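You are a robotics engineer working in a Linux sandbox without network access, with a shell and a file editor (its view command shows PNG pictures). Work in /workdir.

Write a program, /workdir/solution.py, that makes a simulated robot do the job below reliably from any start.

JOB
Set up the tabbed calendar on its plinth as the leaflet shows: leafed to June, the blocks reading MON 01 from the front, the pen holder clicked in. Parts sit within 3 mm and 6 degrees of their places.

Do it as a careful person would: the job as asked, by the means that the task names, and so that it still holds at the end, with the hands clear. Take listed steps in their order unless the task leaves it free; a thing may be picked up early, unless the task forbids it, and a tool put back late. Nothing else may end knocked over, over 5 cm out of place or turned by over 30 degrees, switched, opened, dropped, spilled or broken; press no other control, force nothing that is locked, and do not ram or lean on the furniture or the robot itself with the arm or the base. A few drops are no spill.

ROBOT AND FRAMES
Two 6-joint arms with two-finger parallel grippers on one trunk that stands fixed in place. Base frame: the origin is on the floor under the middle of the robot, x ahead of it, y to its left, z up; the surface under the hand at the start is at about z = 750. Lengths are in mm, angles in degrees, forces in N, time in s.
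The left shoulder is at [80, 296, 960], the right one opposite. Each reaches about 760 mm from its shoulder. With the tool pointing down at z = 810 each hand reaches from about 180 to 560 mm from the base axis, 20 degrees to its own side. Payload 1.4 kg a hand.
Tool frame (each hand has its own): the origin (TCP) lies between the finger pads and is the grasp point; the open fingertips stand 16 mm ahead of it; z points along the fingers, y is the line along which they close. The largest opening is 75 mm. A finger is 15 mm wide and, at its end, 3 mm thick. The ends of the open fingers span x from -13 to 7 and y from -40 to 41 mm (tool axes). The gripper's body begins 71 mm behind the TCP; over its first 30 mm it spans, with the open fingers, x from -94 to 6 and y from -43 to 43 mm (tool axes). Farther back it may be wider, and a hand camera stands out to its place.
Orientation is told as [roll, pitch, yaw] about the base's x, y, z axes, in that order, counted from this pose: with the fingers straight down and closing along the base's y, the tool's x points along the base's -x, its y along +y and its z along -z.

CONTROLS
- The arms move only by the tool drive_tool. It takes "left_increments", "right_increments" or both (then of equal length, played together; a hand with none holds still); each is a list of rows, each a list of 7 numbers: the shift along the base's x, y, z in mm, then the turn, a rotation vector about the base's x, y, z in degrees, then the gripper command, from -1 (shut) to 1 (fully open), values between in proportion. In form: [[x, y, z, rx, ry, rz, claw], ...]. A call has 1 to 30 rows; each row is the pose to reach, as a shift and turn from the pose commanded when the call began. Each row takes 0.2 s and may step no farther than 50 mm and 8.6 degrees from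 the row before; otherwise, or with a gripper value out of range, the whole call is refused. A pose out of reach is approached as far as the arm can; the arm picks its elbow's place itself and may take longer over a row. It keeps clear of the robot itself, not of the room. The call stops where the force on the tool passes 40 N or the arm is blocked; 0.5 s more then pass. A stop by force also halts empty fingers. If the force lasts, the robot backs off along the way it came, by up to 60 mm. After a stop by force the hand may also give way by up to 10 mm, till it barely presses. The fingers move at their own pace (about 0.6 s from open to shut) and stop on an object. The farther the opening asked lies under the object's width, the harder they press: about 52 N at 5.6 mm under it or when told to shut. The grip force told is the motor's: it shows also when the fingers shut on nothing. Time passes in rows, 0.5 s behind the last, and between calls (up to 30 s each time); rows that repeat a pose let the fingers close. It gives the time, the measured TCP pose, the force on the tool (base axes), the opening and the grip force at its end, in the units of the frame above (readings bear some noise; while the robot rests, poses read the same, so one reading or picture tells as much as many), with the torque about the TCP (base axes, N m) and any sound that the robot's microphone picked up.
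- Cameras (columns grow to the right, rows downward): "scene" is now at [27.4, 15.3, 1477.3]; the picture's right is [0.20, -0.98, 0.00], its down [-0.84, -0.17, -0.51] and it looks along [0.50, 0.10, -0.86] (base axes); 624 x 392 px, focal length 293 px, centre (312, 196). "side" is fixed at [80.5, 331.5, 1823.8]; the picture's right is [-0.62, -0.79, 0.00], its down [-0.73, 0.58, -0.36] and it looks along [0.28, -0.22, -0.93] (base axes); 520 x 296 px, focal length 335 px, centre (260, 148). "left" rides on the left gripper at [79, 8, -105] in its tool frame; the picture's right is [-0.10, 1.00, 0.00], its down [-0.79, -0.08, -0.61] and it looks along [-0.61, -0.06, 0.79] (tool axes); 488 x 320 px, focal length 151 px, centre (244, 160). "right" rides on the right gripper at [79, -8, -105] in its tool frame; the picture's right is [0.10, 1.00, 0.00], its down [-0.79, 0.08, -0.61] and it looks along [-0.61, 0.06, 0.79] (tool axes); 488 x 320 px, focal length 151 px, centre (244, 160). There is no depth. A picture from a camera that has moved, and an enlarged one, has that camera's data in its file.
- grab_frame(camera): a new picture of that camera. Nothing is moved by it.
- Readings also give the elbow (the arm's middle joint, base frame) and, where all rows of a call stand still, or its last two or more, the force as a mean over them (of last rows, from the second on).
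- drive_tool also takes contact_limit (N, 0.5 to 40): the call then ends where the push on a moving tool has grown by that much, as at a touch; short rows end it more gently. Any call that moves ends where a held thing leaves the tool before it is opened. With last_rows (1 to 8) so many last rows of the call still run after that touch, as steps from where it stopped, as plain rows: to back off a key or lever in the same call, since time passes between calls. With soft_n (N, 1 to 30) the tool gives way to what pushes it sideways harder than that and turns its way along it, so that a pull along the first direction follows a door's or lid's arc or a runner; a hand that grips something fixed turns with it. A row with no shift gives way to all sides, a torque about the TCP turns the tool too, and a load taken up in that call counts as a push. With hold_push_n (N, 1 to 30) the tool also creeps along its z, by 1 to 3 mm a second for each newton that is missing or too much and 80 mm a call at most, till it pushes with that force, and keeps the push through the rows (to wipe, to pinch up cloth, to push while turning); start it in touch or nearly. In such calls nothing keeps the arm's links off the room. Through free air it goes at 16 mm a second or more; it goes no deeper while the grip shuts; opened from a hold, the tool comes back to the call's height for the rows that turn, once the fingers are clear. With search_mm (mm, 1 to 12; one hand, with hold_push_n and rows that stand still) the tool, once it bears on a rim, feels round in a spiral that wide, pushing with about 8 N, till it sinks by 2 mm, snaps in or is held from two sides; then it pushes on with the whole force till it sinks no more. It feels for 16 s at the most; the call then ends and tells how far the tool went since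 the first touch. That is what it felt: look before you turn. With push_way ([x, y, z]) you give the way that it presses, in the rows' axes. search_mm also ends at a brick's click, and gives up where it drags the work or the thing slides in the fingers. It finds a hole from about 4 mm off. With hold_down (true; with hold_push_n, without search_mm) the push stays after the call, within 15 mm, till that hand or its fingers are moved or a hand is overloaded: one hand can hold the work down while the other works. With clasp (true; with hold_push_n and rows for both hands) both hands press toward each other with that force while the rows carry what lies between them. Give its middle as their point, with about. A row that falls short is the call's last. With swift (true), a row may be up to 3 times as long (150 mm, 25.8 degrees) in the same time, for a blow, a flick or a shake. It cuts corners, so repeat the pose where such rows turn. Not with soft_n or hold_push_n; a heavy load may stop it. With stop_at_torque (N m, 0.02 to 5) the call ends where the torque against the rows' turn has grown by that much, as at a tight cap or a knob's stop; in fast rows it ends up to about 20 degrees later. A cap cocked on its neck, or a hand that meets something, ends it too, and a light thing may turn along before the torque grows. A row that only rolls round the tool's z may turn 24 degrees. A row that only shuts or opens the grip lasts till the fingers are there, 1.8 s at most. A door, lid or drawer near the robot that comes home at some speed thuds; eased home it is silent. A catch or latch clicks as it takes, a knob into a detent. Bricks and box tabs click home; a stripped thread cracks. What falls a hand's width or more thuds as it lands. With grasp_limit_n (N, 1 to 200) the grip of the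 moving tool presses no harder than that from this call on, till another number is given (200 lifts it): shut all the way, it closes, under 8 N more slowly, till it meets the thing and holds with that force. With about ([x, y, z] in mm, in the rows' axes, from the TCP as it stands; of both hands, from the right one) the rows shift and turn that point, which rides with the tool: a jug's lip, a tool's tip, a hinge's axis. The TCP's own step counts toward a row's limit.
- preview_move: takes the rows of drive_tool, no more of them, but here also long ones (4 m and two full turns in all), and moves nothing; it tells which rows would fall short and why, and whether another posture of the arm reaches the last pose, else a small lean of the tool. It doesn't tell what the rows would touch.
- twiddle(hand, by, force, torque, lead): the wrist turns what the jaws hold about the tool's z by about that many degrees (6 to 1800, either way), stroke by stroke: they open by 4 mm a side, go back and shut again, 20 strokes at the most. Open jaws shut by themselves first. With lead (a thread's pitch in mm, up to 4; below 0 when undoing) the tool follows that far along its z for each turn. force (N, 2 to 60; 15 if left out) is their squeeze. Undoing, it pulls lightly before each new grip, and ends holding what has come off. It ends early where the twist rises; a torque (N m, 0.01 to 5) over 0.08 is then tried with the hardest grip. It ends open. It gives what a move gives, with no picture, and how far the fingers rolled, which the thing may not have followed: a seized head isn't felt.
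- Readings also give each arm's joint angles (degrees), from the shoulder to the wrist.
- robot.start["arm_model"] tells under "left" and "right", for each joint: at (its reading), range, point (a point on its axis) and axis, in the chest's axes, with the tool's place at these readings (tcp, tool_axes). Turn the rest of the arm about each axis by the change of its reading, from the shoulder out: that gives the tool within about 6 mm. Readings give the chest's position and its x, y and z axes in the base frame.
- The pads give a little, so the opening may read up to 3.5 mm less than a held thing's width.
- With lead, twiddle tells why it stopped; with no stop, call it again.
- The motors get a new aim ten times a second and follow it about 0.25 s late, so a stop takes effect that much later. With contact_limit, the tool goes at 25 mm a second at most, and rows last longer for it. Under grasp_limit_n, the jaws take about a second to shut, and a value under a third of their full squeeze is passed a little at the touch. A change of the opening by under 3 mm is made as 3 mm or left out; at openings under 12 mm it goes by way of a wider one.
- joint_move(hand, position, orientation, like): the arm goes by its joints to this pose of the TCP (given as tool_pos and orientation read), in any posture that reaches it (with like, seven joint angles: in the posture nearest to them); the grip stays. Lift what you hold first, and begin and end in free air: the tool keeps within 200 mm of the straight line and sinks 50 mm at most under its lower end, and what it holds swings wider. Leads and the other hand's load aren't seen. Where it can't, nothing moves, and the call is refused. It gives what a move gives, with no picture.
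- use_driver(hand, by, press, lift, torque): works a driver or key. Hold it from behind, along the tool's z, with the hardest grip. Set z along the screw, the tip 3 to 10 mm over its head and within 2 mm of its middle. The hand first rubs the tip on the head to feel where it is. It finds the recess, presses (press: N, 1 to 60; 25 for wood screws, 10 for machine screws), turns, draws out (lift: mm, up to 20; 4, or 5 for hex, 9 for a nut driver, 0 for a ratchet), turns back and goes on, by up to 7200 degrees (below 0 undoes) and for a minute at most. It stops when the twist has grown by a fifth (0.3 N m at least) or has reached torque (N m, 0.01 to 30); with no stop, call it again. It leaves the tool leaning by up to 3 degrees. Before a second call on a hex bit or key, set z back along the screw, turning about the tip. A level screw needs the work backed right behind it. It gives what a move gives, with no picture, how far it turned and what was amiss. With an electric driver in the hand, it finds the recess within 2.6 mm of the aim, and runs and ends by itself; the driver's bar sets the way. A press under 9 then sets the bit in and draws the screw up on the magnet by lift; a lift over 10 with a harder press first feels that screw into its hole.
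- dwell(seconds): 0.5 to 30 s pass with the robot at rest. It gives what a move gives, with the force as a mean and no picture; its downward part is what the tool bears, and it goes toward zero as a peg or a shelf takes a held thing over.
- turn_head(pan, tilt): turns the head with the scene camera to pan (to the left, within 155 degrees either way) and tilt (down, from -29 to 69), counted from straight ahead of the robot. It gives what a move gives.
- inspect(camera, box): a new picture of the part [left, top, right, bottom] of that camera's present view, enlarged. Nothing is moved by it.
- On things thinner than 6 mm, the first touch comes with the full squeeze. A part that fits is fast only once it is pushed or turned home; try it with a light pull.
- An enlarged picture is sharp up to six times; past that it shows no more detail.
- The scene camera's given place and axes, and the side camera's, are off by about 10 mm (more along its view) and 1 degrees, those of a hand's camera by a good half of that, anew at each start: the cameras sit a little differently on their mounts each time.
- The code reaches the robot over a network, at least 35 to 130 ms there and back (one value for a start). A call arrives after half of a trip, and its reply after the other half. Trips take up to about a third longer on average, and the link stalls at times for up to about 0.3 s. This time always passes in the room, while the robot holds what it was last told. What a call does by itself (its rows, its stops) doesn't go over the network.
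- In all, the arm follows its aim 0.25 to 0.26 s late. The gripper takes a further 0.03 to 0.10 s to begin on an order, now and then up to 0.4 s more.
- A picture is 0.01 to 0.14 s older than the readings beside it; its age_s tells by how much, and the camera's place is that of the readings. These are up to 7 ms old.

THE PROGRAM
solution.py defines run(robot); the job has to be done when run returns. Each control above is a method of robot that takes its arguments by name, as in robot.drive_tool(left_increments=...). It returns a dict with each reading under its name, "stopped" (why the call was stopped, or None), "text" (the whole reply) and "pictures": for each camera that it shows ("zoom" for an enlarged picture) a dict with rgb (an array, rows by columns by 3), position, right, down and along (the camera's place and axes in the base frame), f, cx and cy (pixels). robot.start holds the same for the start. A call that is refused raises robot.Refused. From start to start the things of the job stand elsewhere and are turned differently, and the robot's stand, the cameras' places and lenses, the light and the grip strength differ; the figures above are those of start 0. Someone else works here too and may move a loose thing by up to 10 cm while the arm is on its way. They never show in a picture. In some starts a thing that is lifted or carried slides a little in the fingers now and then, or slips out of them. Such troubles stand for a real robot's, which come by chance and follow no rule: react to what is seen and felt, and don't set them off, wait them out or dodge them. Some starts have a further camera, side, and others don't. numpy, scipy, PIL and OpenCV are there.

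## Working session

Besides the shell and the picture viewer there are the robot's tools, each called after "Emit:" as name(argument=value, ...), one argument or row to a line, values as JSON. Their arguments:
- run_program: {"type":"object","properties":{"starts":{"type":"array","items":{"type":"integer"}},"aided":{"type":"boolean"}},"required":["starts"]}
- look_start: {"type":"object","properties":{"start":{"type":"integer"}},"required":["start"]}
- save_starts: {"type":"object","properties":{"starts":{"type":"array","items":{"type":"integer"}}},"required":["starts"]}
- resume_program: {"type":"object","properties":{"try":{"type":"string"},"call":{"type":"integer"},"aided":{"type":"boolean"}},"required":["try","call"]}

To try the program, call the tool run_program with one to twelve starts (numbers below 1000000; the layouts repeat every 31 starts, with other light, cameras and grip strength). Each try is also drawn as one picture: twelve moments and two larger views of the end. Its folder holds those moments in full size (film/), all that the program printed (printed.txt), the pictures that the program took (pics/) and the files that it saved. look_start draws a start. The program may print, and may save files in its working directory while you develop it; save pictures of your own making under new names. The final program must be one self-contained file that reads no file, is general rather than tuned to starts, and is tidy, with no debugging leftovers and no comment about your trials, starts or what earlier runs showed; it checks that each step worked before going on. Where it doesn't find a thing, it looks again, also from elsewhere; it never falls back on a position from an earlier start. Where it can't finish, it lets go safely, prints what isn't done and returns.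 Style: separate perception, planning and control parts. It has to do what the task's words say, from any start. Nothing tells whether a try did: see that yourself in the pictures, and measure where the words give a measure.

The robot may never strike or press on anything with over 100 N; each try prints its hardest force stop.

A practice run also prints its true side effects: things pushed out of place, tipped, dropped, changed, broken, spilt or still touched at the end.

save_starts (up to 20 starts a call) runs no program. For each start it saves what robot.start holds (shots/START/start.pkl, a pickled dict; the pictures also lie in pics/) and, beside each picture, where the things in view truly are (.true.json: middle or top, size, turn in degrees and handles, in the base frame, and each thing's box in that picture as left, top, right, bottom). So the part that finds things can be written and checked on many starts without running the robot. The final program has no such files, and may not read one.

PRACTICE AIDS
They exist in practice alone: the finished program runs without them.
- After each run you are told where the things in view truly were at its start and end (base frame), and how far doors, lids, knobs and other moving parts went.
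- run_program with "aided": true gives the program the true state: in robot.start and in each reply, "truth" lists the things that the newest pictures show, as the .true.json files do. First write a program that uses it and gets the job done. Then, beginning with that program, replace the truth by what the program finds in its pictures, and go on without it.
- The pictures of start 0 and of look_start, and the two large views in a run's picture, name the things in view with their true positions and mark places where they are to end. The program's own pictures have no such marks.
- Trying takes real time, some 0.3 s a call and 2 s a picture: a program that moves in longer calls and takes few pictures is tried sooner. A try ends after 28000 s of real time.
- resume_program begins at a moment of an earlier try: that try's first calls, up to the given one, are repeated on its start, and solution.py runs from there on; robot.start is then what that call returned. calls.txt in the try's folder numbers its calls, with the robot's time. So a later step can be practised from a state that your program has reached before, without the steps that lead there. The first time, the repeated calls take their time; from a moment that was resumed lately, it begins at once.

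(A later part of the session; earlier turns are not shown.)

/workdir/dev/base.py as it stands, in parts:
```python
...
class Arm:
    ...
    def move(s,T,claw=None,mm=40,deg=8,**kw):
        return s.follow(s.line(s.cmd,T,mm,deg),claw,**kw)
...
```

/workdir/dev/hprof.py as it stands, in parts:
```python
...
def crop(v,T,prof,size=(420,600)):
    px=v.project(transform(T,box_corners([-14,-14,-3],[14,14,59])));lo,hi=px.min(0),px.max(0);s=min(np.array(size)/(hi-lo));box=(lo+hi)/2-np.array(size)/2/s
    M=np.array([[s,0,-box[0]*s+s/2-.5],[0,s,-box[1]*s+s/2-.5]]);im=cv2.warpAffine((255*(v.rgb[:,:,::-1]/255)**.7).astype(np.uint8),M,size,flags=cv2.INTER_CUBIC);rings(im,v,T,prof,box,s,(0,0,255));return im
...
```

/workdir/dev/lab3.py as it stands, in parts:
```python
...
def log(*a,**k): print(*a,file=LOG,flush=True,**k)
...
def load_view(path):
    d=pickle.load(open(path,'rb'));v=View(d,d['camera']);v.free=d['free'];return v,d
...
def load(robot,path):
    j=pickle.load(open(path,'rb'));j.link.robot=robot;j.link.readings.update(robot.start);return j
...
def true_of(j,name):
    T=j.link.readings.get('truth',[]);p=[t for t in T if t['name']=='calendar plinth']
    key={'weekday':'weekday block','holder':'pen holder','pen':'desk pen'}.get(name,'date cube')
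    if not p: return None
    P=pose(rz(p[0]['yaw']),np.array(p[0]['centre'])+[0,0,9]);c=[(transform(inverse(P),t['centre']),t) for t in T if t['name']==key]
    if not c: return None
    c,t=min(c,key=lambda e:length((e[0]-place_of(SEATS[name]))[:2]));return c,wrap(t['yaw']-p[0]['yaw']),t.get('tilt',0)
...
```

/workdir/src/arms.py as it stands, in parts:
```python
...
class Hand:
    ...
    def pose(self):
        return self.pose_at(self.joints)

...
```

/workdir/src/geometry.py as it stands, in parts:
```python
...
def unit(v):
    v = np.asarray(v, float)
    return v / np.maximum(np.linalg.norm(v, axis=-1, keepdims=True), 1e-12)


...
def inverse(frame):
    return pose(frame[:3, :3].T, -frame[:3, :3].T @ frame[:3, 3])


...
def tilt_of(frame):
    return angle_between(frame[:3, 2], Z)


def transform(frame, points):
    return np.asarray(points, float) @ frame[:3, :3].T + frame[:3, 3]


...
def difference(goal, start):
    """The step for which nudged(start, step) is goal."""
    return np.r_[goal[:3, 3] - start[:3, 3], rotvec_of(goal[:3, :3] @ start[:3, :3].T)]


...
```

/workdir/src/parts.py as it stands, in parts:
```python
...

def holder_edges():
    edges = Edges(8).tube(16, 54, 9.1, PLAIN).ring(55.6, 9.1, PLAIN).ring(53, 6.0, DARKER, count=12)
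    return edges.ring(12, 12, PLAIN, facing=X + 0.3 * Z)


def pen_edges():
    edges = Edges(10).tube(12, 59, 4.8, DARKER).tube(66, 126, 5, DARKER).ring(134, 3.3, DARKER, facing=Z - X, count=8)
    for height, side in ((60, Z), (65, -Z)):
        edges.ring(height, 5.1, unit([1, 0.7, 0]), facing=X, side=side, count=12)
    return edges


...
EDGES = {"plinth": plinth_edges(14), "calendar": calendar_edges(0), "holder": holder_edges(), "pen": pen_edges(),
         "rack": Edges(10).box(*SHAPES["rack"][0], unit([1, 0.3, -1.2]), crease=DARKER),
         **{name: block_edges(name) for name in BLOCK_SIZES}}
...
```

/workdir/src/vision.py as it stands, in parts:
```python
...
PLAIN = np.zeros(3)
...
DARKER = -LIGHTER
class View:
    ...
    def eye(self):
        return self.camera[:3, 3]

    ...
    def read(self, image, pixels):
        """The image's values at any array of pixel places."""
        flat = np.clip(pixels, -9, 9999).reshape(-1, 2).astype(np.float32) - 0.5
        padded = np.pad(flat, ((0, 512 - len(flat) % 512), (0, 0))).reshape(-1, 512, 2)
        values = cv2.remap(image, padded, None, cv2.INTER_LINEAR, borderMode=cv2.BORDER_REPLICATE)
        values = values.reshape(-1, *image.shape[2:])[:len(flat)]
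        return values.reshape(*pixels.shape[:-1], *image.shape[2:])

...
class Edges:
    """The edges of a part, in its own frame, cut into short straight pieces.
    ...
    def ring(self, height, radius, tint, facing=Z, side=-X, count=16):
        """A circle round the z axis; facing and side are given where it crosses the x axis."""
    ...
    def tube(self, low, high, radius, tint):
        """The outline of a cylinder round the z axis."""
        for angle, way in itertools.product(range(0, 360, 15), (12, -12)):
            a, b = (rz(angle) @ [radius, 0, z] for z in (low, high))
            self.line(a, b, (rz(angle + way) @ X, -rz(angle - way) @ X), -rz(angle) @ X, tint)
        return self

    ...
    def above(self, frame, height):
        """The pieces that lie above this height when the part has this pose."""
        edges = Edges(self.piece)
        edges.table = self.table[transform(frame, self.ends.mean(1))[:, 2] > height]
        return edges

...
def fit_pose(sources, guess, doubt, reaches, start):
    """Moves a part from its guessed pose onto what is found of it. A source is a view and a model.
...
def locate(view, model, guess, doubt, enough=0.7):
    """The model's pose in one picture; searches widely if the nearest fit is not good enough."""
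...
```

```bash
cd /workdir && cat > dev/hgrip.py <<'EOF'
from lab3 import *
import warnings,glob,re;warnings.simplefilter('ignore')
import hprof
def cases():
    out=[]
    for r in sorted(glob.glob('runs/0[45]*_start*')):
        if not os.path.exists(r+'/log.txt'): continue
        L=open(r+'/log.txt').read().split('\n')
        for i,l in enumerate(L):
            if l.startswith('## hover holder'):
                call=int(l.split()[-1]);p=f'{r}/hover_{call}.pkl'
                ns=[]
                for k in range(i-1,max(i-9,0),-1):
                    m=re.match(r' \[(\d+)\] (\S+)',L[k])
                    if m and m[2]=='measure_grip': ns.append(int(m[1]))
                    elif m and 'sight_rod' in m[2] or L[k].startswith('##'): break
                if ns and os.path.exists(p):
                    try: j=pickle.load(open(p,'rb'))
                    except Exception as e: continue
                    t=true_of(j,'holder')
                    if t is None: continue
                    mid=transform(inverse(j.move.arm.hand.pose)@j.base_seen,t[0])
                    out.append((r,ns[0],j.move.grip,mid,j.move.arm.name))
    return out
def new_edges():
    e=Edges(8).tube(17,54,9.1,PLAIN).ring(55.8,9.1,PLAIN).ring(53,5.8,DARKER,count=12)
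    e.ring(14.3,12,PLAIN,facing=X+Z).ring(16,9.1,PLAIN,facing=X+0.3*Z)
    return e
if __name__=='__main__':
    C=cases();pickle.dump(C,open('/tmp/hcases.pkl','wb'));print(len(C))
    for r,n,g,mid,a in C: print(r,n,a,mid-transform(inverse(g),[0,0,28]))
EOF
./py dev/hgrip.py
```

```text
52
runs/041_start0 106 right [ 2.4  0.7 -3.5]
runs/041_start13 96 right [-1.2 -1.6 -0.4]
runs/045_start13 20 right [-0.8 -0.1 -2.6]
runs/047_start12 134 right [2.7 1.6 1.5]
runs/047_start15 107 right [ 1.   0.4 -0.5]
runs/047_start5 105 right [ 1.  -0.6  2. ]
runs/049_start1 109 right [ 2.7  0.2 -0.1]
runs/049_start1 115 right [ 4.2 -0.5 -1. ]
runs/049_start2 387 right [ 0.4 -0.7  1.5]
runs/049_start2 394 right [ 0.1 -2.   7.4]
runs/049_start2 400 right [ 1.3 -4.7  6.8]
runs/049_start2 406 right [ 2.2  0.7 -2.6]
runs/049_start2 412 right [-0.2 -1.1  4.2]
runs/049_start2 418 right [ 2.2 -2.7  5.8]
runs/049_start2 424 right [-1.8 -2.4  4.6]
runs/049_start3 113 right [-0.9 -2.1  7.5]
runs/049_start3 120 right [-0.6  1.1 10. ]
runs/049_start3 126 right [ 4.8 -0.7  8.5]
runs/049_start3 132 right [-1.9 -0.9 10.4]
runs/049_start3 139 right [-0.7  0.9  9.1]
runs/049_start3 146 right [ 3.  -6.3  9.8]
runs/049_start3 153 right [-1.6 -3.4  8. ]
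runs/049_start4 308 right [ 2.3  0.2 -2.2]
runs/049_start4 314 right [ 4.  -1.2 -1.2]
runs/049_start6 100 right [-0.5  0.6 -3.3]
runs/049_start6 107 right [-1.1 -0.  -2.1]
runs/049_start6 114 right [-1.9 -0.3 -1.4]
runs/049_start7 109 right [-2.8 -3.8  6.4]
runs/049_start7 115 right [-2.5 -4.7 10.1]
runs/049_start7 121 right [-5.2 -6.1  9. ]
runs/049_start7 127 right [ 1.6 -0.3 -2. ]
runs/049_start7 133 right [ 0.7 -1.5 -2.7]
runs/049_start7 139 right [-3.1 -4.7  9.3]
runs/049_start7 145 right [-4.9 -6.7  9.1]
runs/049_start8 131 right [-0.7 -0.3 -1.3]
runs/049_start9 119 right [-5.8 -4.7  9.6]
runs/049_start9 126 right [-4.5 -2.  12.4]
runs/049_start9 133 right [ 2.2 -1.9 11. ]
runs/049_start9 139 right [-3.5 -2.4  8.9]
runs/049_start9 145 right [-3.3 -2.2 10.1]
runs/049_start9 151 right [ 2.7 -1.   9.2]
runs/050_start7 20 right [-1.4  0.4 -0.1]
runs/051_start11 107 right [ 4.1  0.  -0.9]
runs/051_start14 127 right [-1.  -1.4  3.3]
runs/051_start16 129 right [-1.2 -0.  -0.5]
runs/051_start17 114 right [-2.9  0.4  0.1]
runs/051_start17 121 right [-1.5  1.  -2.6]
runs/051_start19 117 right [-5.7  0.6  2.5]
runs/051_start3 105 right [ 2.  -0.5 -1. ]
runs/051_start3 112 right [-0.6 -2.   1.9]
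runs/051_start6 96 right [ 1.3 -0.  -0.6]
runs/051_start9 114 right [ 2.3  0.  -2.1]
```

```bash
cd /workdir && cat > dev/hgrip2.py <<'EOF'
from hgrip import *
C=[c for c in pickle.load(open('/tmp/hcases.pkl','rb')) if '051' in c[0] or '047' in c[0]]
def mg(v,model,T):
    held, slipped = (0.4, 0.5, 2, 0.3, 0.7, 0.3), (4, 0.6, 5, 0.6, 6, 0.6)
    for doubt, least in ((held, 0.62), (slipped, 0.45)):
        fit = locate(v, model, T, doubt)
        if fit.support > least: break
    return fit
if __name__=='__main__':
  ims=[]
  for r,n,g,mid,a in C:
    v,d=load_view(f'{r}/view_{n:03d}.pkl');T=inverse(g);row=f'{r[5:]} {n}'
    for m in(EDGES['holder'],new_edges()):
        f=mg(v,m,T);f=mg(v,m,f.frame);row+=f' | {f.support:.2f} {f.count} {difference(f.frame,T)[[0,1,2,4]]} err {mid-transform(f.frame,[0,0,28])}'
    print(row);ims.append(hprof.crop(v,f.frame,[(0,5),(10,12),(14.3,12),(16,9),(56,9)],(330,420)))
  ims+=[ims[0]*0]*(-len(ims)%5)
  cv2.imwrite('/tmp/a.png',np.vstack([np.hstack(ims[k:k+5]) for k in range(0,len(ims),5)]))
EOF
./py dev/hgrip2.py
```

```text
047_start12 134 | 0.83 19 [ 0.5 -0.  -1.9 -0.5] err [2.  1.7 3.4] | 0.66 20 [1.1 0.  0.6 1.9] err [2.5 1.6 0.9]
047_start15 107 | 0.91 21 [-0.2 -0.1 -0.3 -0. ] err [ 1.2  0.6 -0.2] | 0.75 24 [ 1.7 -0.2 -1.1  1.1] err [-0.2  0.7  0.6]
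047_start5 105 | 0.89 17 [-0.2  0.   0.5 -0.3] err [ 1.  -0.7  1.5] | 0.67 18 [ 0.5 -0.   1.6 -0.1] err [ 0.4 -0.7  0.4]
051_start11 107 | 0.84 16 [-0.2 -0.2 -1.7 -0.6] err [4.  0.1 0.8] | 0.76 22 [ 2.1 -0.3 -2.   1.9] err [2.9 0.2 1. ]
051_start14 127 | 0.74 19 [ 0.1 -0.3 -6.9  0.2] err [-1.  -1.  10.1] | 0.71 22 [ 0.6 -0.2 -3.1  1.4] err [-0.9 -1.2  6. ]
051_start16 129 | 0.85 17 [-0.6 -0.  -0.2 -0.5] err [-0.9 -0.2 -0.2] | 0.78 20 [ 1.5 -0.3 -1.6  0.2] err [-2.6  0.   1.1]
051_start17 114 | 0.84 16 [-0.  -0.3 -1.1  0.5] err [-2.6  0.6  1.3] | 0.75 21 [-0.8 -0.2 -1.4 -0.5] err [-2.3  0.7  1.5]
051_start17 121 | 1.00 19 [-0.2 -0.2 -1.   0.5] err [-1.   1.2 -1.6] | 0.75 20 [-0.9 -0.3 -1.6 -0.7] err [-0.9  1.3 -1. ]
051_start19 117 | 0.72 18 [-0.1 -0.1 -2.9  1. ] err [-5.2  0.8  5.2] | 0.81 23 [-2.1 -0.3 -1.7  0.8] err [-3.2  0.8  4. ]
051_start3 105 | 0.71 20 [-0.4 -0.   1.   2.2] err [ 3.4 -0.4 -2.4] | 0.79 27 [ 3.5 -0.2 -2.7  2.1] err [-0.6 -0.2  1.3]
051_start3 112 | 0.75 21 [-0.4 -0.   0.9  2.2] err [ 0.7 -1.9  0.6] | 0.81 26 [ 2.4 -0.2 -2.4 -0.4] err [-3.3 -1.7  4.4]
051_start6 96 | 0.93 25 [-1.1  0.1  0.7  1.8] err [ 3.2 -0.2 -1.6] | 0.82 28 [ 2.2 -0.1 -2.9  0.9] err [-0.5  0.   2.2]
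051_start9 114 | 0.90 19 [-0.3 -0.1 -2.  -1.9] err [ 1.7  0.2 -0.1] | 0.67 18 [ 1.5 -0.2 -2.1 -0.2] err [0.7 0.2 0. ]
```

View /tmp/a.png

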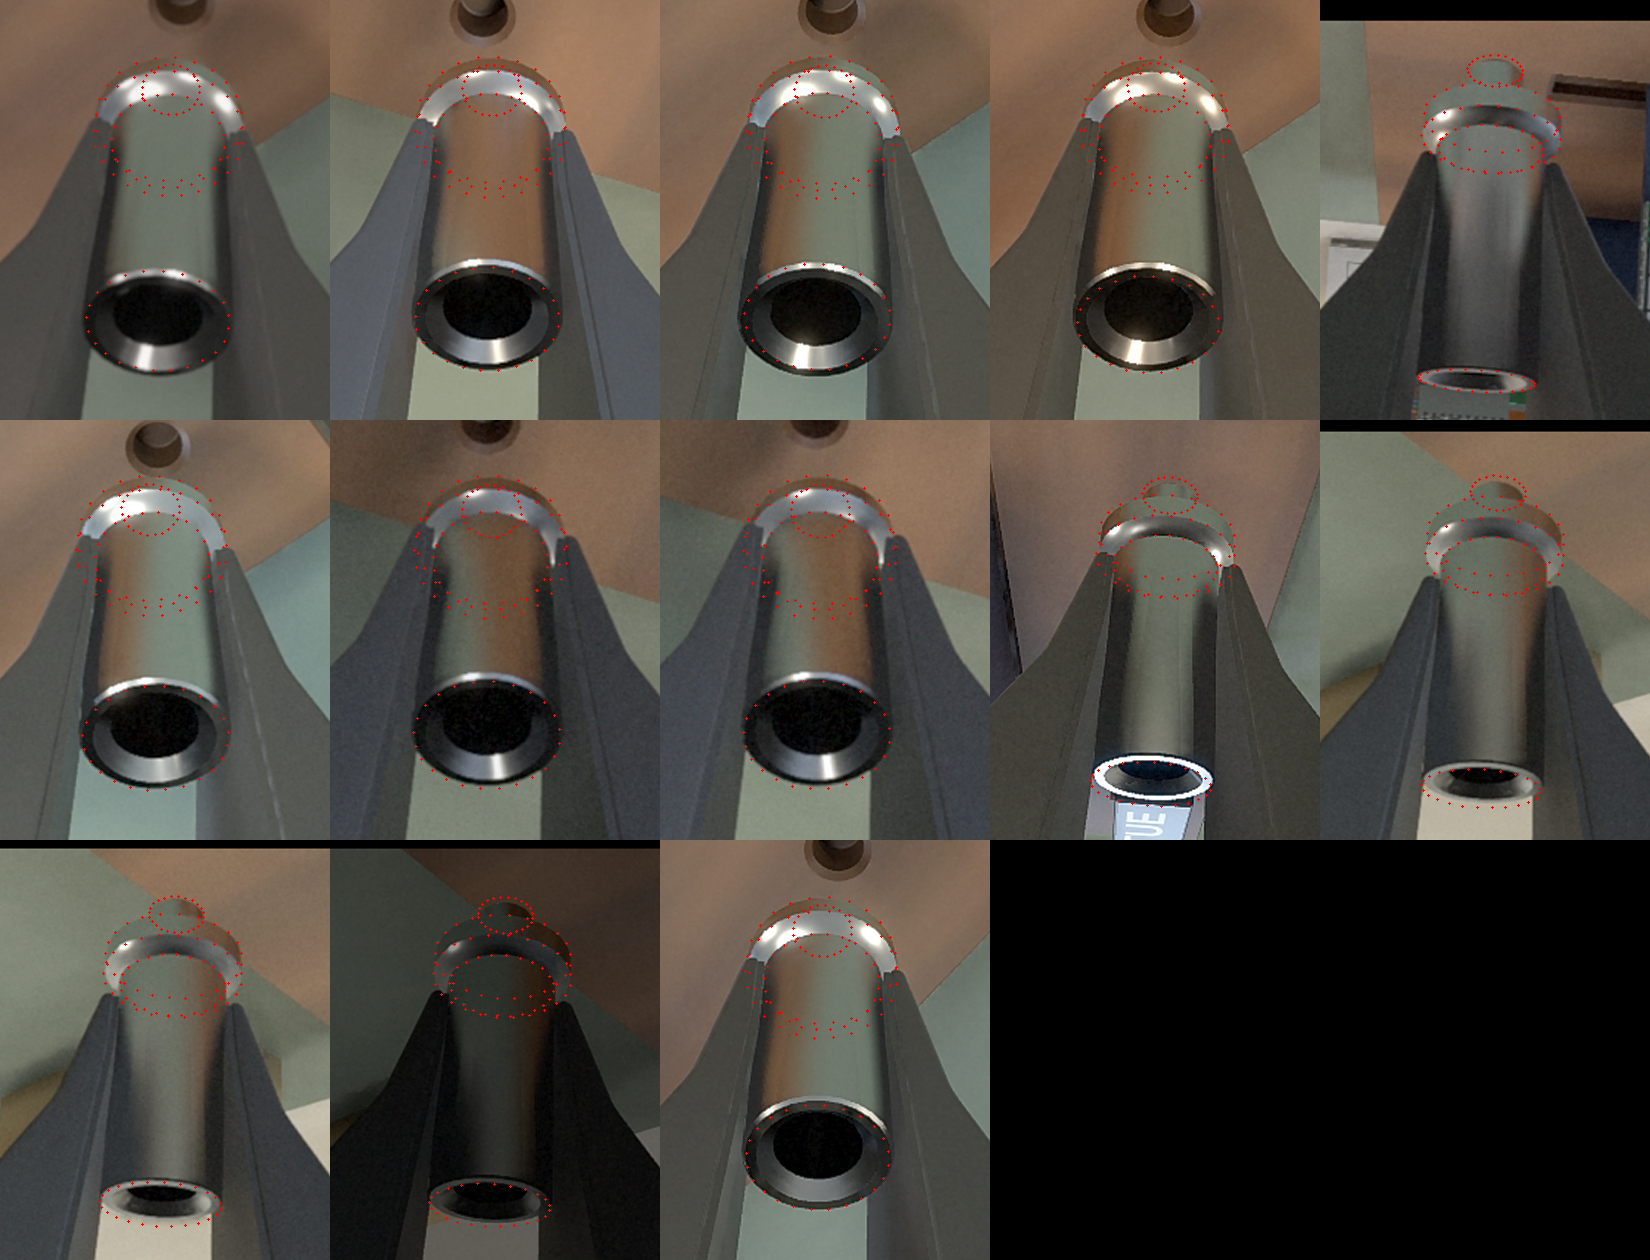

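```bash
cd /workdir && cat > dev/hfit.py <<'EOF'
from hgrip2 import *
def model(P):
    e=Edges(8).tube(17,54,P['r'],PLAIN)
    e.ring(P['zo'],P['r'],PLAIN,facing=Z+X).ring(P['zb'],P['rb'],DARKER,count=12)
    e.ring(P['zc'],P['rc'],PLAIN,facing=X+Z).ring(P['zn'],P['r'],PLAIN,facing=X+0.3*Z)
    return e
P=dict(r=9.0,zo=55.0,zb=53,rb=5.6,zc=14.2,rc=12,zn=16)
ims=[]
for k in(1,3,8,4):
    r,n,g,mid,a=C[k];v,d=load_view(f'{r}/view_{n:03d}.pkl');T=inverse(g)
    f=fit_pose([(v,model(P))],T,(3,1,4,.6,3,.6),(3,2,1.5,1,.7),mg(v,new_edges(),T).frame);print(f.support,difference(f.frame,T))
    ims.append(hprof.crop(v,f.frame,[(10,12),(14.2,12),(16,9),(55,9),(56,8),(53,5.6)],(480,900)))
cv2.imwrite('/tmp/a.png',np.hstack(ims))
EOF
./py dev/hfit.py
```

```text
0.8102449052696382 [ 2.8 -0.3 -2.9 -0.   1.1  0. ]
0.8333333333333334 [ 2.9 -0.3 -4.4  0.   0.3 -0. ]
0.8652502405694383 [-2.4 -0.2 -1.2  0.3  1.1 -0.1]
0.6303716362252108 [ 1.9 -0.3 -5.  -0.   2.2  0. ]
```

View /tmp/a.png

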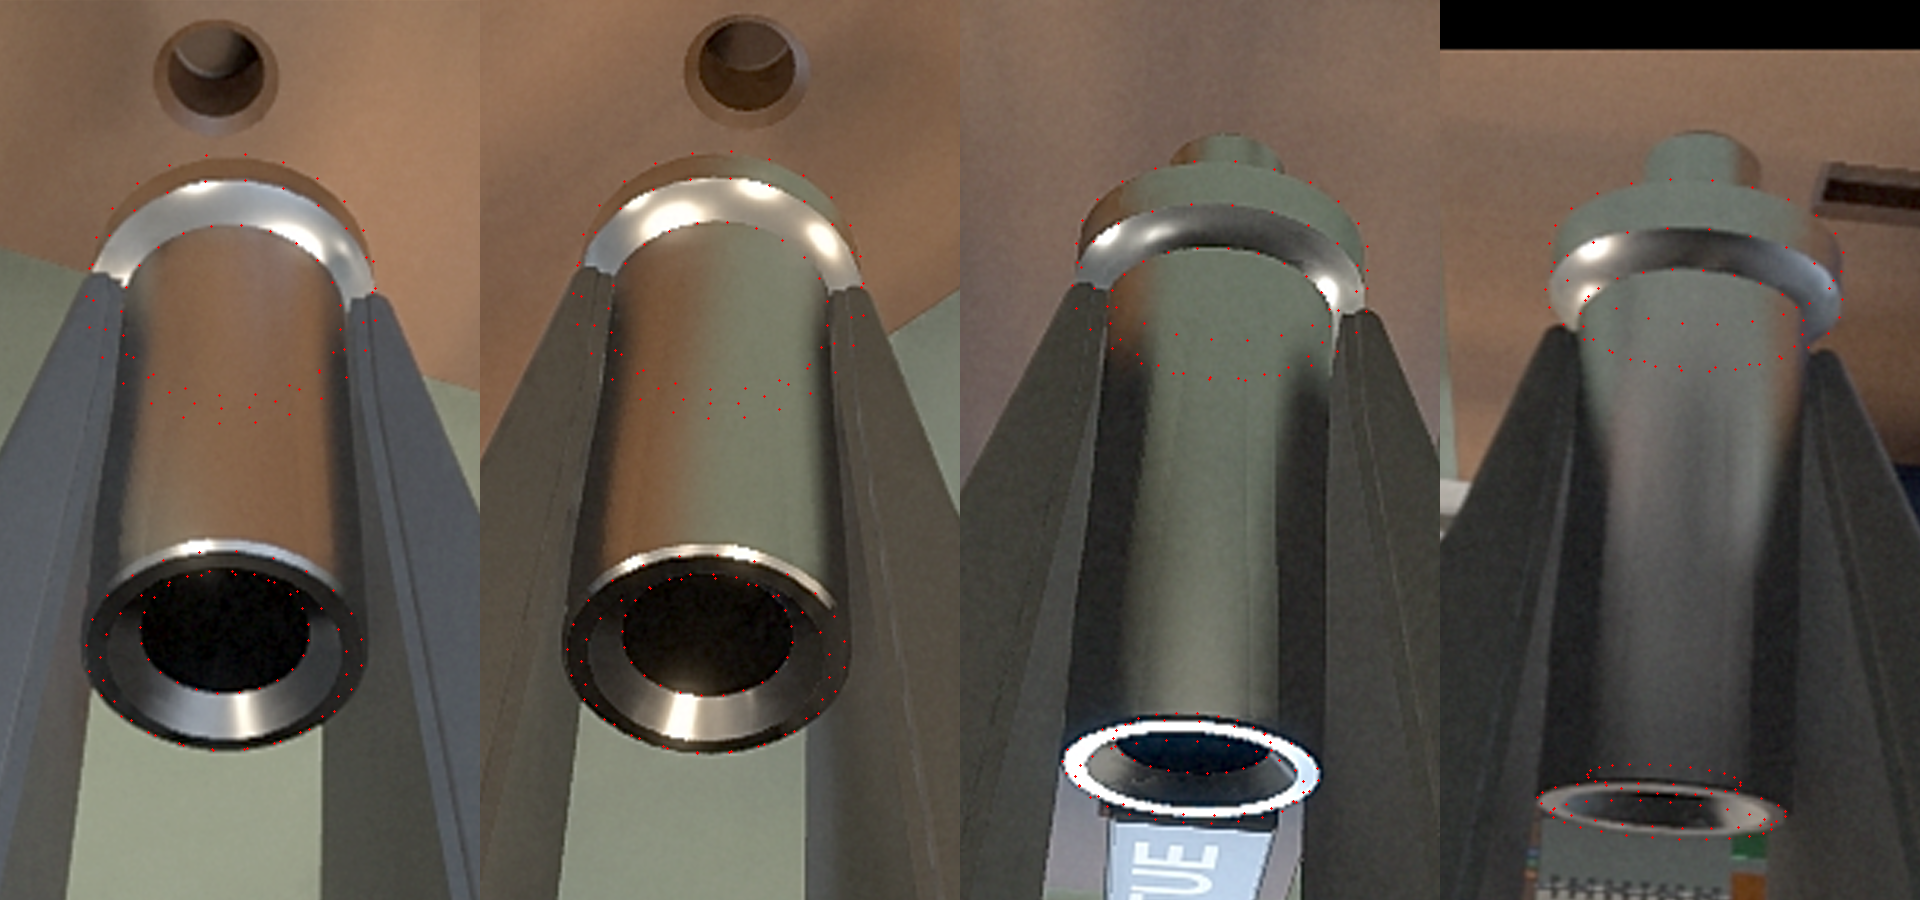

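```bash
cd /workdir && cat > dev/hfit2.py <<'EOF'
from hgrip import *
C=pickle.load(open('/tmp/hcases.pkl','rb'))
V=[load_view(f'{r}/view_{n:03d}.pkl')[0] for r,n,g,mid,a in C]
def mg(v,model,T,held):
    slipped =  (4, 0.6, 5, 0.6, 6, 0.6)
    for doubt, least in ((held, 0.62), (slipped, 0.45)):
        fit = locate(v, model, T, doubt)
        if fit.support > least: break
    return fit
def model(r=9.1,zo=55.4,zb=53.2,rb=5.7,zc=14.1,rc=12,zn=16,low=False,fz=1):
    e=Edges(8).tube(17,54,r,PLAIN)
    e.ring(zo,r,PLAIN,facing=Z).ring(zb,rb,DARKER,count=12,facing=Z-fz*0.5*X)
    e.ring(zc,rc,PLAIN,facing=X+0.3*Z).ring(zn,r,PLAIN,facing=X+0.1*Z)
    if low: e.ring(10.2,rc,PLAIN,facing=X-0.1*Z)
    return e
H0=(0.4,0.5,2,0.3,0.7,0.3);H1=(1,0.5,1.5,0.3,1,0.3);H2=(1.5,0.5,2,0.3,1.5,0.3)
def ev(name,m,h):
    E=[];S=[];D=[]
    for v,(r,n,g,mid,a) in zip(V,C):
        f=mg(v,m,inverse(g),h);f=mg(v,m,f.frame,h);p=transform(f.frame,[0,0,28]);s=unit(p-v.eye);e=mid-p;u=unit(np.cross(Y,s))
        E.append([e@u,e@np.cross(s,u),e@s]);S.append(f.support);D.append(difference(f.frame,inverse(g)))
    E=np.array(E);k=np.array([not '049' in c[0] for c in C]);D=np.array(D)
    print(name,'perp mean %.2f sd %.2f max %.1f'%(E[:,0].mean(),E[:,0].std(),abs(E[:,0]).max()),'| new only: perp %.2f %.2f along %.1f %.1f'%(E[k,0].mean(),E[k,0].std(),E[k,2].mean(),E[k,2].std()),'sup %.2f min %.2f'%(np.mean(S),min(S)),'d',D.mean(0)[[0,2,4]],D.std(0)[[0,2,4]],flush=True);return E
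if __name__=='__main__':
    ev('old H0',EDGES['holder'],H0)
    for h in(H0,H1,H2): ev(f'new {h}',model(),h)
    ev('low H1',model(low=True),H1)
    ev('r9.3 H1',model(r=9.3,rc=12.2),H1)
EOF
time ./py dev/hfit2.py
```

```text
old H0 perp mean 2.93 sd 3.22 max 12.0 | new only: perp 0.87 1.90 along 0.5 3.2 sup 0.78 min 0.58 d [ 0.3 -2.1  1.5] [2.2 3.3 2.9]
new (0.4, 0.5, 2, 0.3, 0.7, 0.3) perp mean 2.33 sd 2.61 max 9.6 | new only: perp 0.34 1.58 along 1.4 2.3 sup 0.81 min 0.61 d [ 2.8 -4.4  1.8] [2.8 3.2 3. ]
new (1, 0.5, 1.5, 0.3, 1, 0.3) perp mean 2.26 sd 2.56 max 9.6 | new only: perp 0.33 1.50 along 2.2 1.8 sup 0.82 min 0.60 d [ 2.9 -4.3  1.9] [2.8 2.9 2.9]
new (1.5, 0.5, 2, 0.3, 1.5, 0.3) perp mean 2.35 sd 2.60 max 10.0 | new only: perp 0.34 1.49 along 2.3 1.7 sup 0.83 min 0.53 d [ 3.1 -4.8  1.7] [2.6 3.  3. ]
low H1 perp mean 2.51 sd 2.81 max 10.0 | new only: perp 0.35 1.46 along 2.0 2.1 sup 0.81 min 0.49 d [ 2.3 -3.9  1.9] [2.5 3.1 2.7]
r9.3 H1 perp mean 2.51 sd 2.75 max 10.9 | new only: perp 0.44 1.48 along 1.6 1.7 sup 0.81 min 0.51 d [ 2.5 -4.3  1.4] [2.7 3.5 3. ]
real	1m28.511s
user	1m15.470s
sys	0m13.030s
```

```bash
cd /workdir && cat > dev/hfit3.py <<'EOF'
import hfit2
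from hfit2 import *
k=[i for i,c in enumerate(C) if '049' not in c[0]]
hfit2.C=C=[C[i] for i in k];hfit2.V=[V[i] for i in k]
A=ev('old',EDGES['holder'],H0);B=ev('new',model(),H1);D=ev('new',model(r=9.3,rc=12.2,low=True),H1)
for c,a,b,d in zip(C,A,B,D): print(c[0],c[1],round(tilt_of(c[2]@pose(rx(180)))),a,b,d)
EOF
./py dev/hfit3.py; grep -n -A32 "^def plan_rod_move" src/plans.py; grep -n -B1 -A14 "def rod_grip\|def dip" src/plans.py
```

```text
old perp mean 0.87 sd 1.90 max 5.3 | new only: perp 0.87 1.90 along 0.5 3.2 sup 0.83 min 0.71 d [-0.2 -1.3  0.4] [0.4 1.9 1.1]
new perp mean 0.33 sd 1.50 max 3.1 | new only: perp 0.33 1.50 along 2.2 1.8 sup 0.90 min 0.76 d [ 1.5 -2.3  0.9] [1.5 1.1 1.1]
new perp mean 0.43 sd 1.49 max 3.2 | new only: perp 0.43 1.49 along 1.4 1.8 sup 0.90 min 0.79 d [ 0.9 -1.8  0.9] [1.5 0.9 1.3]
runs/041_start0 106 15 [ 0.8  0.7 -2.6] [-0.3  0.9 -1.1] [-0.2  1.  -1.7]
runs/041_start13 96 0 [ 0.5 -1.5  2.7] [ 0.9 -1.5  2.8] [ 1.  -1.5  1. ]
runs/045_start13 20 0 [-0.5  0.  -0.1] [-1.1  0.1  2.2] [-1.   0.1  0.8]
runs/047_start12 134 0 [3.6 1.7 1.7] [3.  1.6 1.6] [3.2 1.6 0.8]
runs/047_start15 107 0 [ 0.9  0.6 -0.9] [0.3 0.6 1.6] [0.5 0.6 0.7]
runs/047_start5 105 0 [ 1.7 -0.7  0.6] [ 1.1 -0.6  3.5] [ 1.2 -0.7  2.2]
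runs/050_start7 20 22 [-1.   0.6 -0.2] [-1.9  0.6  4.5] [-1.8  0.6  4.1]
runs/051_start11 107 0 [ 3.7  0.2 -1.7] [3.1 0.2 0.8] [ 3.2  0.2 -0.3]
runs/051_start14 127 30 [ 5.3 -1.6  8.6] [ 2.9 -1.6  5.9] [ 2.9 -1.6  5.6]
runs/051_start16 129 0 [-0.9 -0.2  0.3] [-1.4 -0.2  2.5] [-1.3 -0.1  1.3]
runs/051_start17 114 0 [-1.4  0.5  2.6] [-1.   0.6  1.9] [-0.9  0.5  2.2]
runs/051_start17 121 0 [-1.8  1.2 -0.6] [-1.4  1.3 -1. ] [-1.2  1.3 -0.7]
runs/051_start19 117 22 [-1.2  0.6  7.3] [-0.4  0.4  3. ] [-0.3  0.4  2.5]
runs/051_start3 105 22 [ 1.2 -0.3 -4. ] [ 0.3 -0.3  0.8] [ 0.4 -0.3  0.3]
runs/051_start3 112 22 [ 0.9 -1.9 -0. ] [-0.  -1.9  4.6] [ 0.1 -1.9  4.1]
runs/051_start6 96 22 [ 1.6 -0.1 -3.2] [ 0.8 -0.1  1.8] [ 0.8 -0.1  1.1]
runs/051_start9 114 0 [ 1.3  0.2 -1.1] [0.7 0.2 1.7] [0.8 0.2 0.2]
341:def plan_rod_move(layout, arms, name):
342-    """The move of the holder or the pen into its seat. An upright hand sees and holds them best."""
343-    def ranked_twists(arm, frame, grip):
344-        twists = [pose(turn(angle * frame[:3, 2])) for angle in range(0, 360, 15)]
345-        merits = [grip_merit(arm, name, twisted(frame, twist), grip, taking_spare(name)) for twist in twists]
346-        return sorted(zip(merits, twists), key=lambda each: -each[0])
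347-
348-    options = []
349-    for tilt, arm in itertools.product((0, -8, -15, -22, -30, -37, -45, 15, 30, 45), arms):
350-        rotation = ry(tilt) @ TOOL_DOWN
351-        grip = pose(rotation, {"holder": 33, "pen": 92}[name] * Z - rotation @ [-4, 0, 4])
352-        first, twist = ranked_twists(arm, layout[name], grip)[0]
353-        options += [(min(first, second, 0.4) - abs(tilt) / 150, arm, grip, twist, twisted(SEATS[name], last))
354-                    for second, last in ranked_twists(arm, layout.seat(name), grip)[:6] if min(first, second) > 0]
355-    for _, arm, grip, twist, end in sorted(options, key=lambda each: -each[0]):
356-        move = Move(name, arm, grip, twist, "plinth", end, plan_dips(layout, arm, name, end, grip) if name == "holder" else ())
357-        if move.dips or name == "pen":
358-            return move
359-    return None
360-
361-
362-def sits_in_seat(name, frame):
363-    """Whether a part, given in the plinth's frame, is where it belongs. The pen leans as it will."""
364-    shift, angle = {"holder": (5, 3.5), "pen": (6, 9)}.get(name, (3.2, 6.5))
365-    turned = length(rotvec_of(frame)) if name in BLOCK_SIZES else tilt_of(frame)
366-    return length(place_of(frame) - place_of(SEATS[name])) < shift and turned < angle
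274-
275:def dip_poses(name, end, way):
276-    """A part's poses, in the plinth's frame, for feeling it into its seat by drawing it this way.
277-
278-    It is tilted so that its foremost corner is lowest: over the seat, dipped in, drawn against the walls, and set upright.
279-    """
280-    if name in BLOCK_SIZES:
281-        corner, slope, above = BLOCK_SIZES[name] / 2 * (way - Z), 4.3 / BLOCK_SIZES[name] * way, 0
282-    else:
283-        corner, slope, above = PEG_RADIUS * way, 0.26 * way, PEG_LENGTH / 2 + 0.5
284-    tilted, home = turn(np.degrees(np.cross(Z, slope))), place_of(end) + corner + above * Z
285-    return [pose(rotation @ end[:3, :3], home + ahead * unit(way) + up * Z - rotation @ corner)
286-            for rotation, ahead, up in ((tilted, -7, 11), (tilted, -7, 0.5), (tilted, 5, 0), (np.eye(3), 3.5, 0))]
287-
288-
289-def drawing_way(dip):
```

```bash
cd /workdir && python3 - <<'EOF'
import re
p='src/parts.py';s=open(p).read()
old=s[s.index("def holder_edges():"):s.index("def pen_edges():")]
new='''def holder_edges():
    """The tube with its mouth and bore, and the collar with the bevel above it."""
    edges = Edges(8).tube(17, 54, 9.2, PLAIN).ring(55.4, 9.2, PLAIN).ring(53.2, 5.7, DARKER, facing=Z - 0.5 * X, count=12)
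    for height, radius, upward in ((16, 9.2, 0.1), (14.1, 12.1, 0.3), (10.2, 12.1, -0.1)):
        edges.ring(height, radius, PLAIN, facing=X + upward * Z)
    return edges


'''
open(p,'w').write(s.replace(old,new))
EOF
cat > dev/hfit4.py <<'EOF'
from lab3 import *
import glob,warnings;warnings.simplefilter('ignore')
old=Edges(8).tube(16, 54, 9.1, PLAIN).ring(55.6, 9.1, PLAIN).ring(53, 6.0, DARKER, count=12).ring(12, 12, PLAIN, facing=X + 0.3 * Z)
for r in sorted(glob.glob('runs/051_start*')):
    for f in sorted(glob.glob(r+'/dbg_*sight_rod_holder.png')):
        n=int(f.split('dbg_')[1][:3]);v,d=load_view(f'{r}/view_{n:03d}.pkl');g=d['guess'];row=f"{r[9:]} {n} {'head' if v.eye[2]>1300 else 'hand'} {'rack' if d['doubt'][3]<1 else 'plin'}"
        for m in(old,EDGES['holder']):
            fit=locate(v,m.above(g,g[2,3]+10),g,d['doubt'],0.6);row+=f' | {fit.support:.2f} {fit.count} {difference(fit.frame,g)[:5]}'
        print(row)
EOF
./py dev/hfit4.py
```

```text
start10 7 head rack | 0.66 38 [ 0.4 -0.6  0.2 -0.1 -0.2] | 0.90 66 [-0.3 -0.   0.1  0.1  0.7]
start11 7 head rack | 0.66 38 [ 0.5 -0.5  0.2  0.2 -0.5] | 0.85 63 [-0.2  0.   0.1  0.6  0.5]
start11 103 head rack | 0.67 38 [ 0.6 -0.4  0.2  0.2 -0.6] | 0.85 63 [-0.3  0.   0.1  0.5  0.5]
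start11 105 hand rack | 0.64 33 [-0.8  0.8  0.1  0.3  0.6] | 0.67 44 [ 0.  -0.2  0.3 -0.8 -0.4]
start11 112 head plin | 0.86 42 [ 0.8 -0.5  0.5  0.3 -1.3] | 0.89 58 [ 0.  -0.3  0.1  0.8 -0.1]
start11 138 head plin | 0.76 37 [ 0.9 -0.4  0.5  0.9 -1.3] | 0.73 51 [ 0.1 -0.3  0.1  0.6 -0.3]
start14 9 head rack | 0.70 33 [ 0.4  0.1  0.1  0.5 -0.4] | 0.77 53 [-0.1  0.   0.   0.1  0.3]
start14 123 head rack | 0.71 34 [ 0.7  0.   0.2  0.4 -0.4] | 0.80 55 [-0.2  0.1  0.   0.1  0.4]
start14 125 hand rack | 0.63 32 [ 1.3  0.1 -0.3 -0.6  1.3] | 0.79 52 [-1.7 -0.2  1.8 -0.2 -0.3]
start14 132 head plin | 0.80 43 [ 0.7 -0.2  0.5  0.6 -0.6] | 0.84 59 [ 0.  -0.3  0.1  0.6  0.4]
start14 172 head plin | 0.69 37 [ 0.6 -0.4  0.4  0.4 -0.1] | 0.77 54 [ 0.2 -0.2  0.1  0.4  0.3]
start16 7 head rack | 0.73 42 [ 1.  -0.6  0.4 -0.9 -1. ] | 0.91 67 [-0.4 -0.1  0.1 -0.   0.7]
start16 125 head rack | 0.74 43 [ 0.9 -0.5  0.3 -0.2 -0.9] | 0.85 63 [-0.5 -0.1  0.1  0.1  0.6]
start16 127 hand rack | 0.67 33 [-0.5  0.8 -0.1  0.   0.3] | 0.73 45 [ 0.  -0.1 -0.3 -1.1 -0.5]
start16 134 head plin | 0.75 44 [ 0.8 -0.4  0.5  0.2 -1.1] | 0.83 62 [-0.2 -0.4 -0.   0.3  0.3]
start16 160 head plin | 0.69 41 [ 0.8 -0.5  0.5 -0.4 -0.9] | 0.77 58 [-0.2 -0.5  0.  -0.3  0.3]
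start17 7 head rack | 0.71 34 [ 0.7 -0.4  0.3 -0.5 -0.7] | 0.92 58 [-0.4 -0.1  0.1 -0.   0.7]
start17 96 head rack | 0.75 36 [ 0.7 -0.4  0.3 -0.5 -0.8] | 0.90 57 [-0.5 -0.1  0.1  0.1  0.7]
start17 103 head rack | 0.71 34 [ 0.7 -0.4  0.3 -0.5 -0.7] | 0.92 58 [-0.4 -0.1  0.1  0.   0.7]
start17 110 head rack | 0.73 35 [ 0.7 -0.5  0.3 -0.6 -0.8] | 0.92 58 [-0.4 -0.1  0.1  0.   0.7]
start17 112 hand rack | 0.68 36 [-0.2  1.1  0.7  0.8  0.1] | 0.74 50 [ 0.2  0.   0.7 -0.7 -0.3]
start17 126 head plin | 0.78 42 [ 0.7 -0.6  0.5 -0.2 -0.9] | 0.80 60 [-0.1 -0.3  0.1  0.2  0.2]
start17 152 head plin | 0.63 37 [ 0.7 -0.7  0.5 -0.8 -0.8] | 0.73 51 [ 0.1 -0.4  0.2  0.1 -0.4]
start18 7 head rack | 0.77 37 [ 0.6 -0.3  0.3  0.  -0.6] | 0.87 55 [-0.2  0.   0.1  0.2  0.4]
start18 117 head rack | 0.74 35 [ 0.6 -0.3  0.2  0.  -0.6] | 0.87 55 [-0.3 -0.   0.1  0.1  0.4]
start18 124 head rack | 0.75 36 [ 0.6 -0.4  0.3 -0.  -0.7] | 0.90 56 [-0.3 -0.   0.1  0.2  0.4]
start18 131 head rack | 0.76 36 [ 0.7 -0.5  0.3 -0.  -0.7] | 0.87 55 [-0.3 -0.   0.   0.1  0.4]
start18 138 head rack | 0.74 35 [ 0.7 -0.4  0.3 -0.1 -0.7] | 0.87 55 [-0.3  0.   0.   0.2  0.4]
start18 145 head rack | 0.74 35 [ 0.6 -0.3  0.2  0.  -0.6] | 0.87 55 [-0.3  0.   0.1  0.2  0.4]
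start18 152 head rack | 0.73 35 [ 0.6 -0.4  0.3 -0.1 -0.6] | 0.89 55 [-0.3  0.   0.   0.3  0.4]
start18 159 head rack | 0.72 34 [ 0.6 -0.3  0.2  0.1 -0.6] | 0.86 54 [-0.3  0.   0.1  0.2  0.4]
start18 166 head rack | 0.77 36 [ 0.7 -0.5  0.3 -0.1 -0.7] | 0.90 56 [-0.3  0.   0.   0.2  0.4]
start19 7 head rack | 0.78 37 [ 0.5 -0.2  0.2 -0.1 -0.5] | 0.96 61 [-0.3  0.1  0.   0.4  0.6]
start19 113 head rack | 0.79 38 [ 0.5 -0.2  0.2 -0.1 -0.5] | 0.97 62 [-0.3  0.1  0.   0.4  0.6]
start19 115 hand rack | 0.68 39 [ 1.1  0.1  1.4  0.1 -1.8] | 0.82 59 [-1.5 -0.1  2.6  0.1 -0.5]
start19 122 head plin | 0.75 36 [ 0.8 -0.6  0.7  0.2 -1.4] | 0.93 64 [ 0.1 -0.4  0.3  0.4 -0.3]
start19 148 head plin | 0.64 33 [-0.7 -0.2 -0.3 -0.1  0.8] | 0.74 51 [ 0.  -0.6  0.2 -0.1  0.5]
start3 7 head rack | 0.66 34 [ 0.1 -0.3  0.1 -0.5 -0.1] | 0.81 56 [-0.2 -0.2  0.  -0.3  0.4]
start3 101 head rack | 0.60 32 [-0.1 -0.5  0.1 -0.6 -0.1] | 0.82 56 [-0.3 -0.1 -0.  -0.   0.4]
start3 103 hand rack | 0.71 37 [ 1.3  0.1  0.9 -0.2 -1.5] | 0.83 56 [-1.5 -0.1  2.2 -0.1 -0.2]
start3 117 head plin | 0.77 41 [ 0.7 -0.3  0.4  0.2 -0.6] | 0.88 60 [ 0.  -0.3  0.1  0.4  0.3]
start3 143 head plin | 0.74 39 [ 0.6 -0.2  0.4  0.4 -1. ] | 0.78 53 [ 0.2 -0.3  0.2  0.4 -0.3]
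start6 7 head rack | 0.72 42 [ 0.7 -0.6  0.3 -0.9 -0.7] | 0.88 64 [-0.4  0.   0.1  0.1  0.6]
start6 92 head rack | 0.74 43 [ 0.6 -0.7  0.3 -0.9 -0.6] | 0.84 61 [-0.4 -0.   0.   0.2  0.7]
start6 94 hand rack | 0.77 40 [ 1.3  0.2  1.  -0.1 -1.6] | 0.85 57 [-1.4  0.1  2.3  0.1 -0.3]
start6 101 head plin | 0.82 40 [ 1.  -0.5  0.6  0.2 -1.8] | 0.91 58 [ 0.1 -0.3  0.2  0.5 -0.6]
start6 127 head plin | 0.63 31 [ 1.  -0.4  0.7  0.  -2.1] | 0.77 49 [ 0.3 -0.3  0.2  0.2 -1. ]
start9 7 head rack | 0.70 40 [ 0.5 -0.5  0.2  0.1 -0.2] | 0.88 64 [-0.2 -0.1  0.2  0.3  0.4]
start9 110 head rack | 0.75 43 [ 0.6 -0.4  0.2  0.2 -0.6] | 0.88 64 [-0.3 -0.1  0.1  0.3  0.5]
start9 112 hand rack | 0.65 35 [-0.6  1.  -0.2  0.5 -0.3] | 0.79 54 [-0.2 -0.3  0.  -0.9 -0.7]
start9 119 head plin | 0.92 45 [ 0.8 -0.6  0.5  0.2 -1.4] | 0.89 58 [ 0.1 -0.3  0.1  0.6 -0.4]
start9 145 head plin | 0.73 36 [ 0.7 -0.5  0.5  0.2 -1.7] | 0.80 52 [ 0.2 -0.3  0.2  0.4 -0.9]
```

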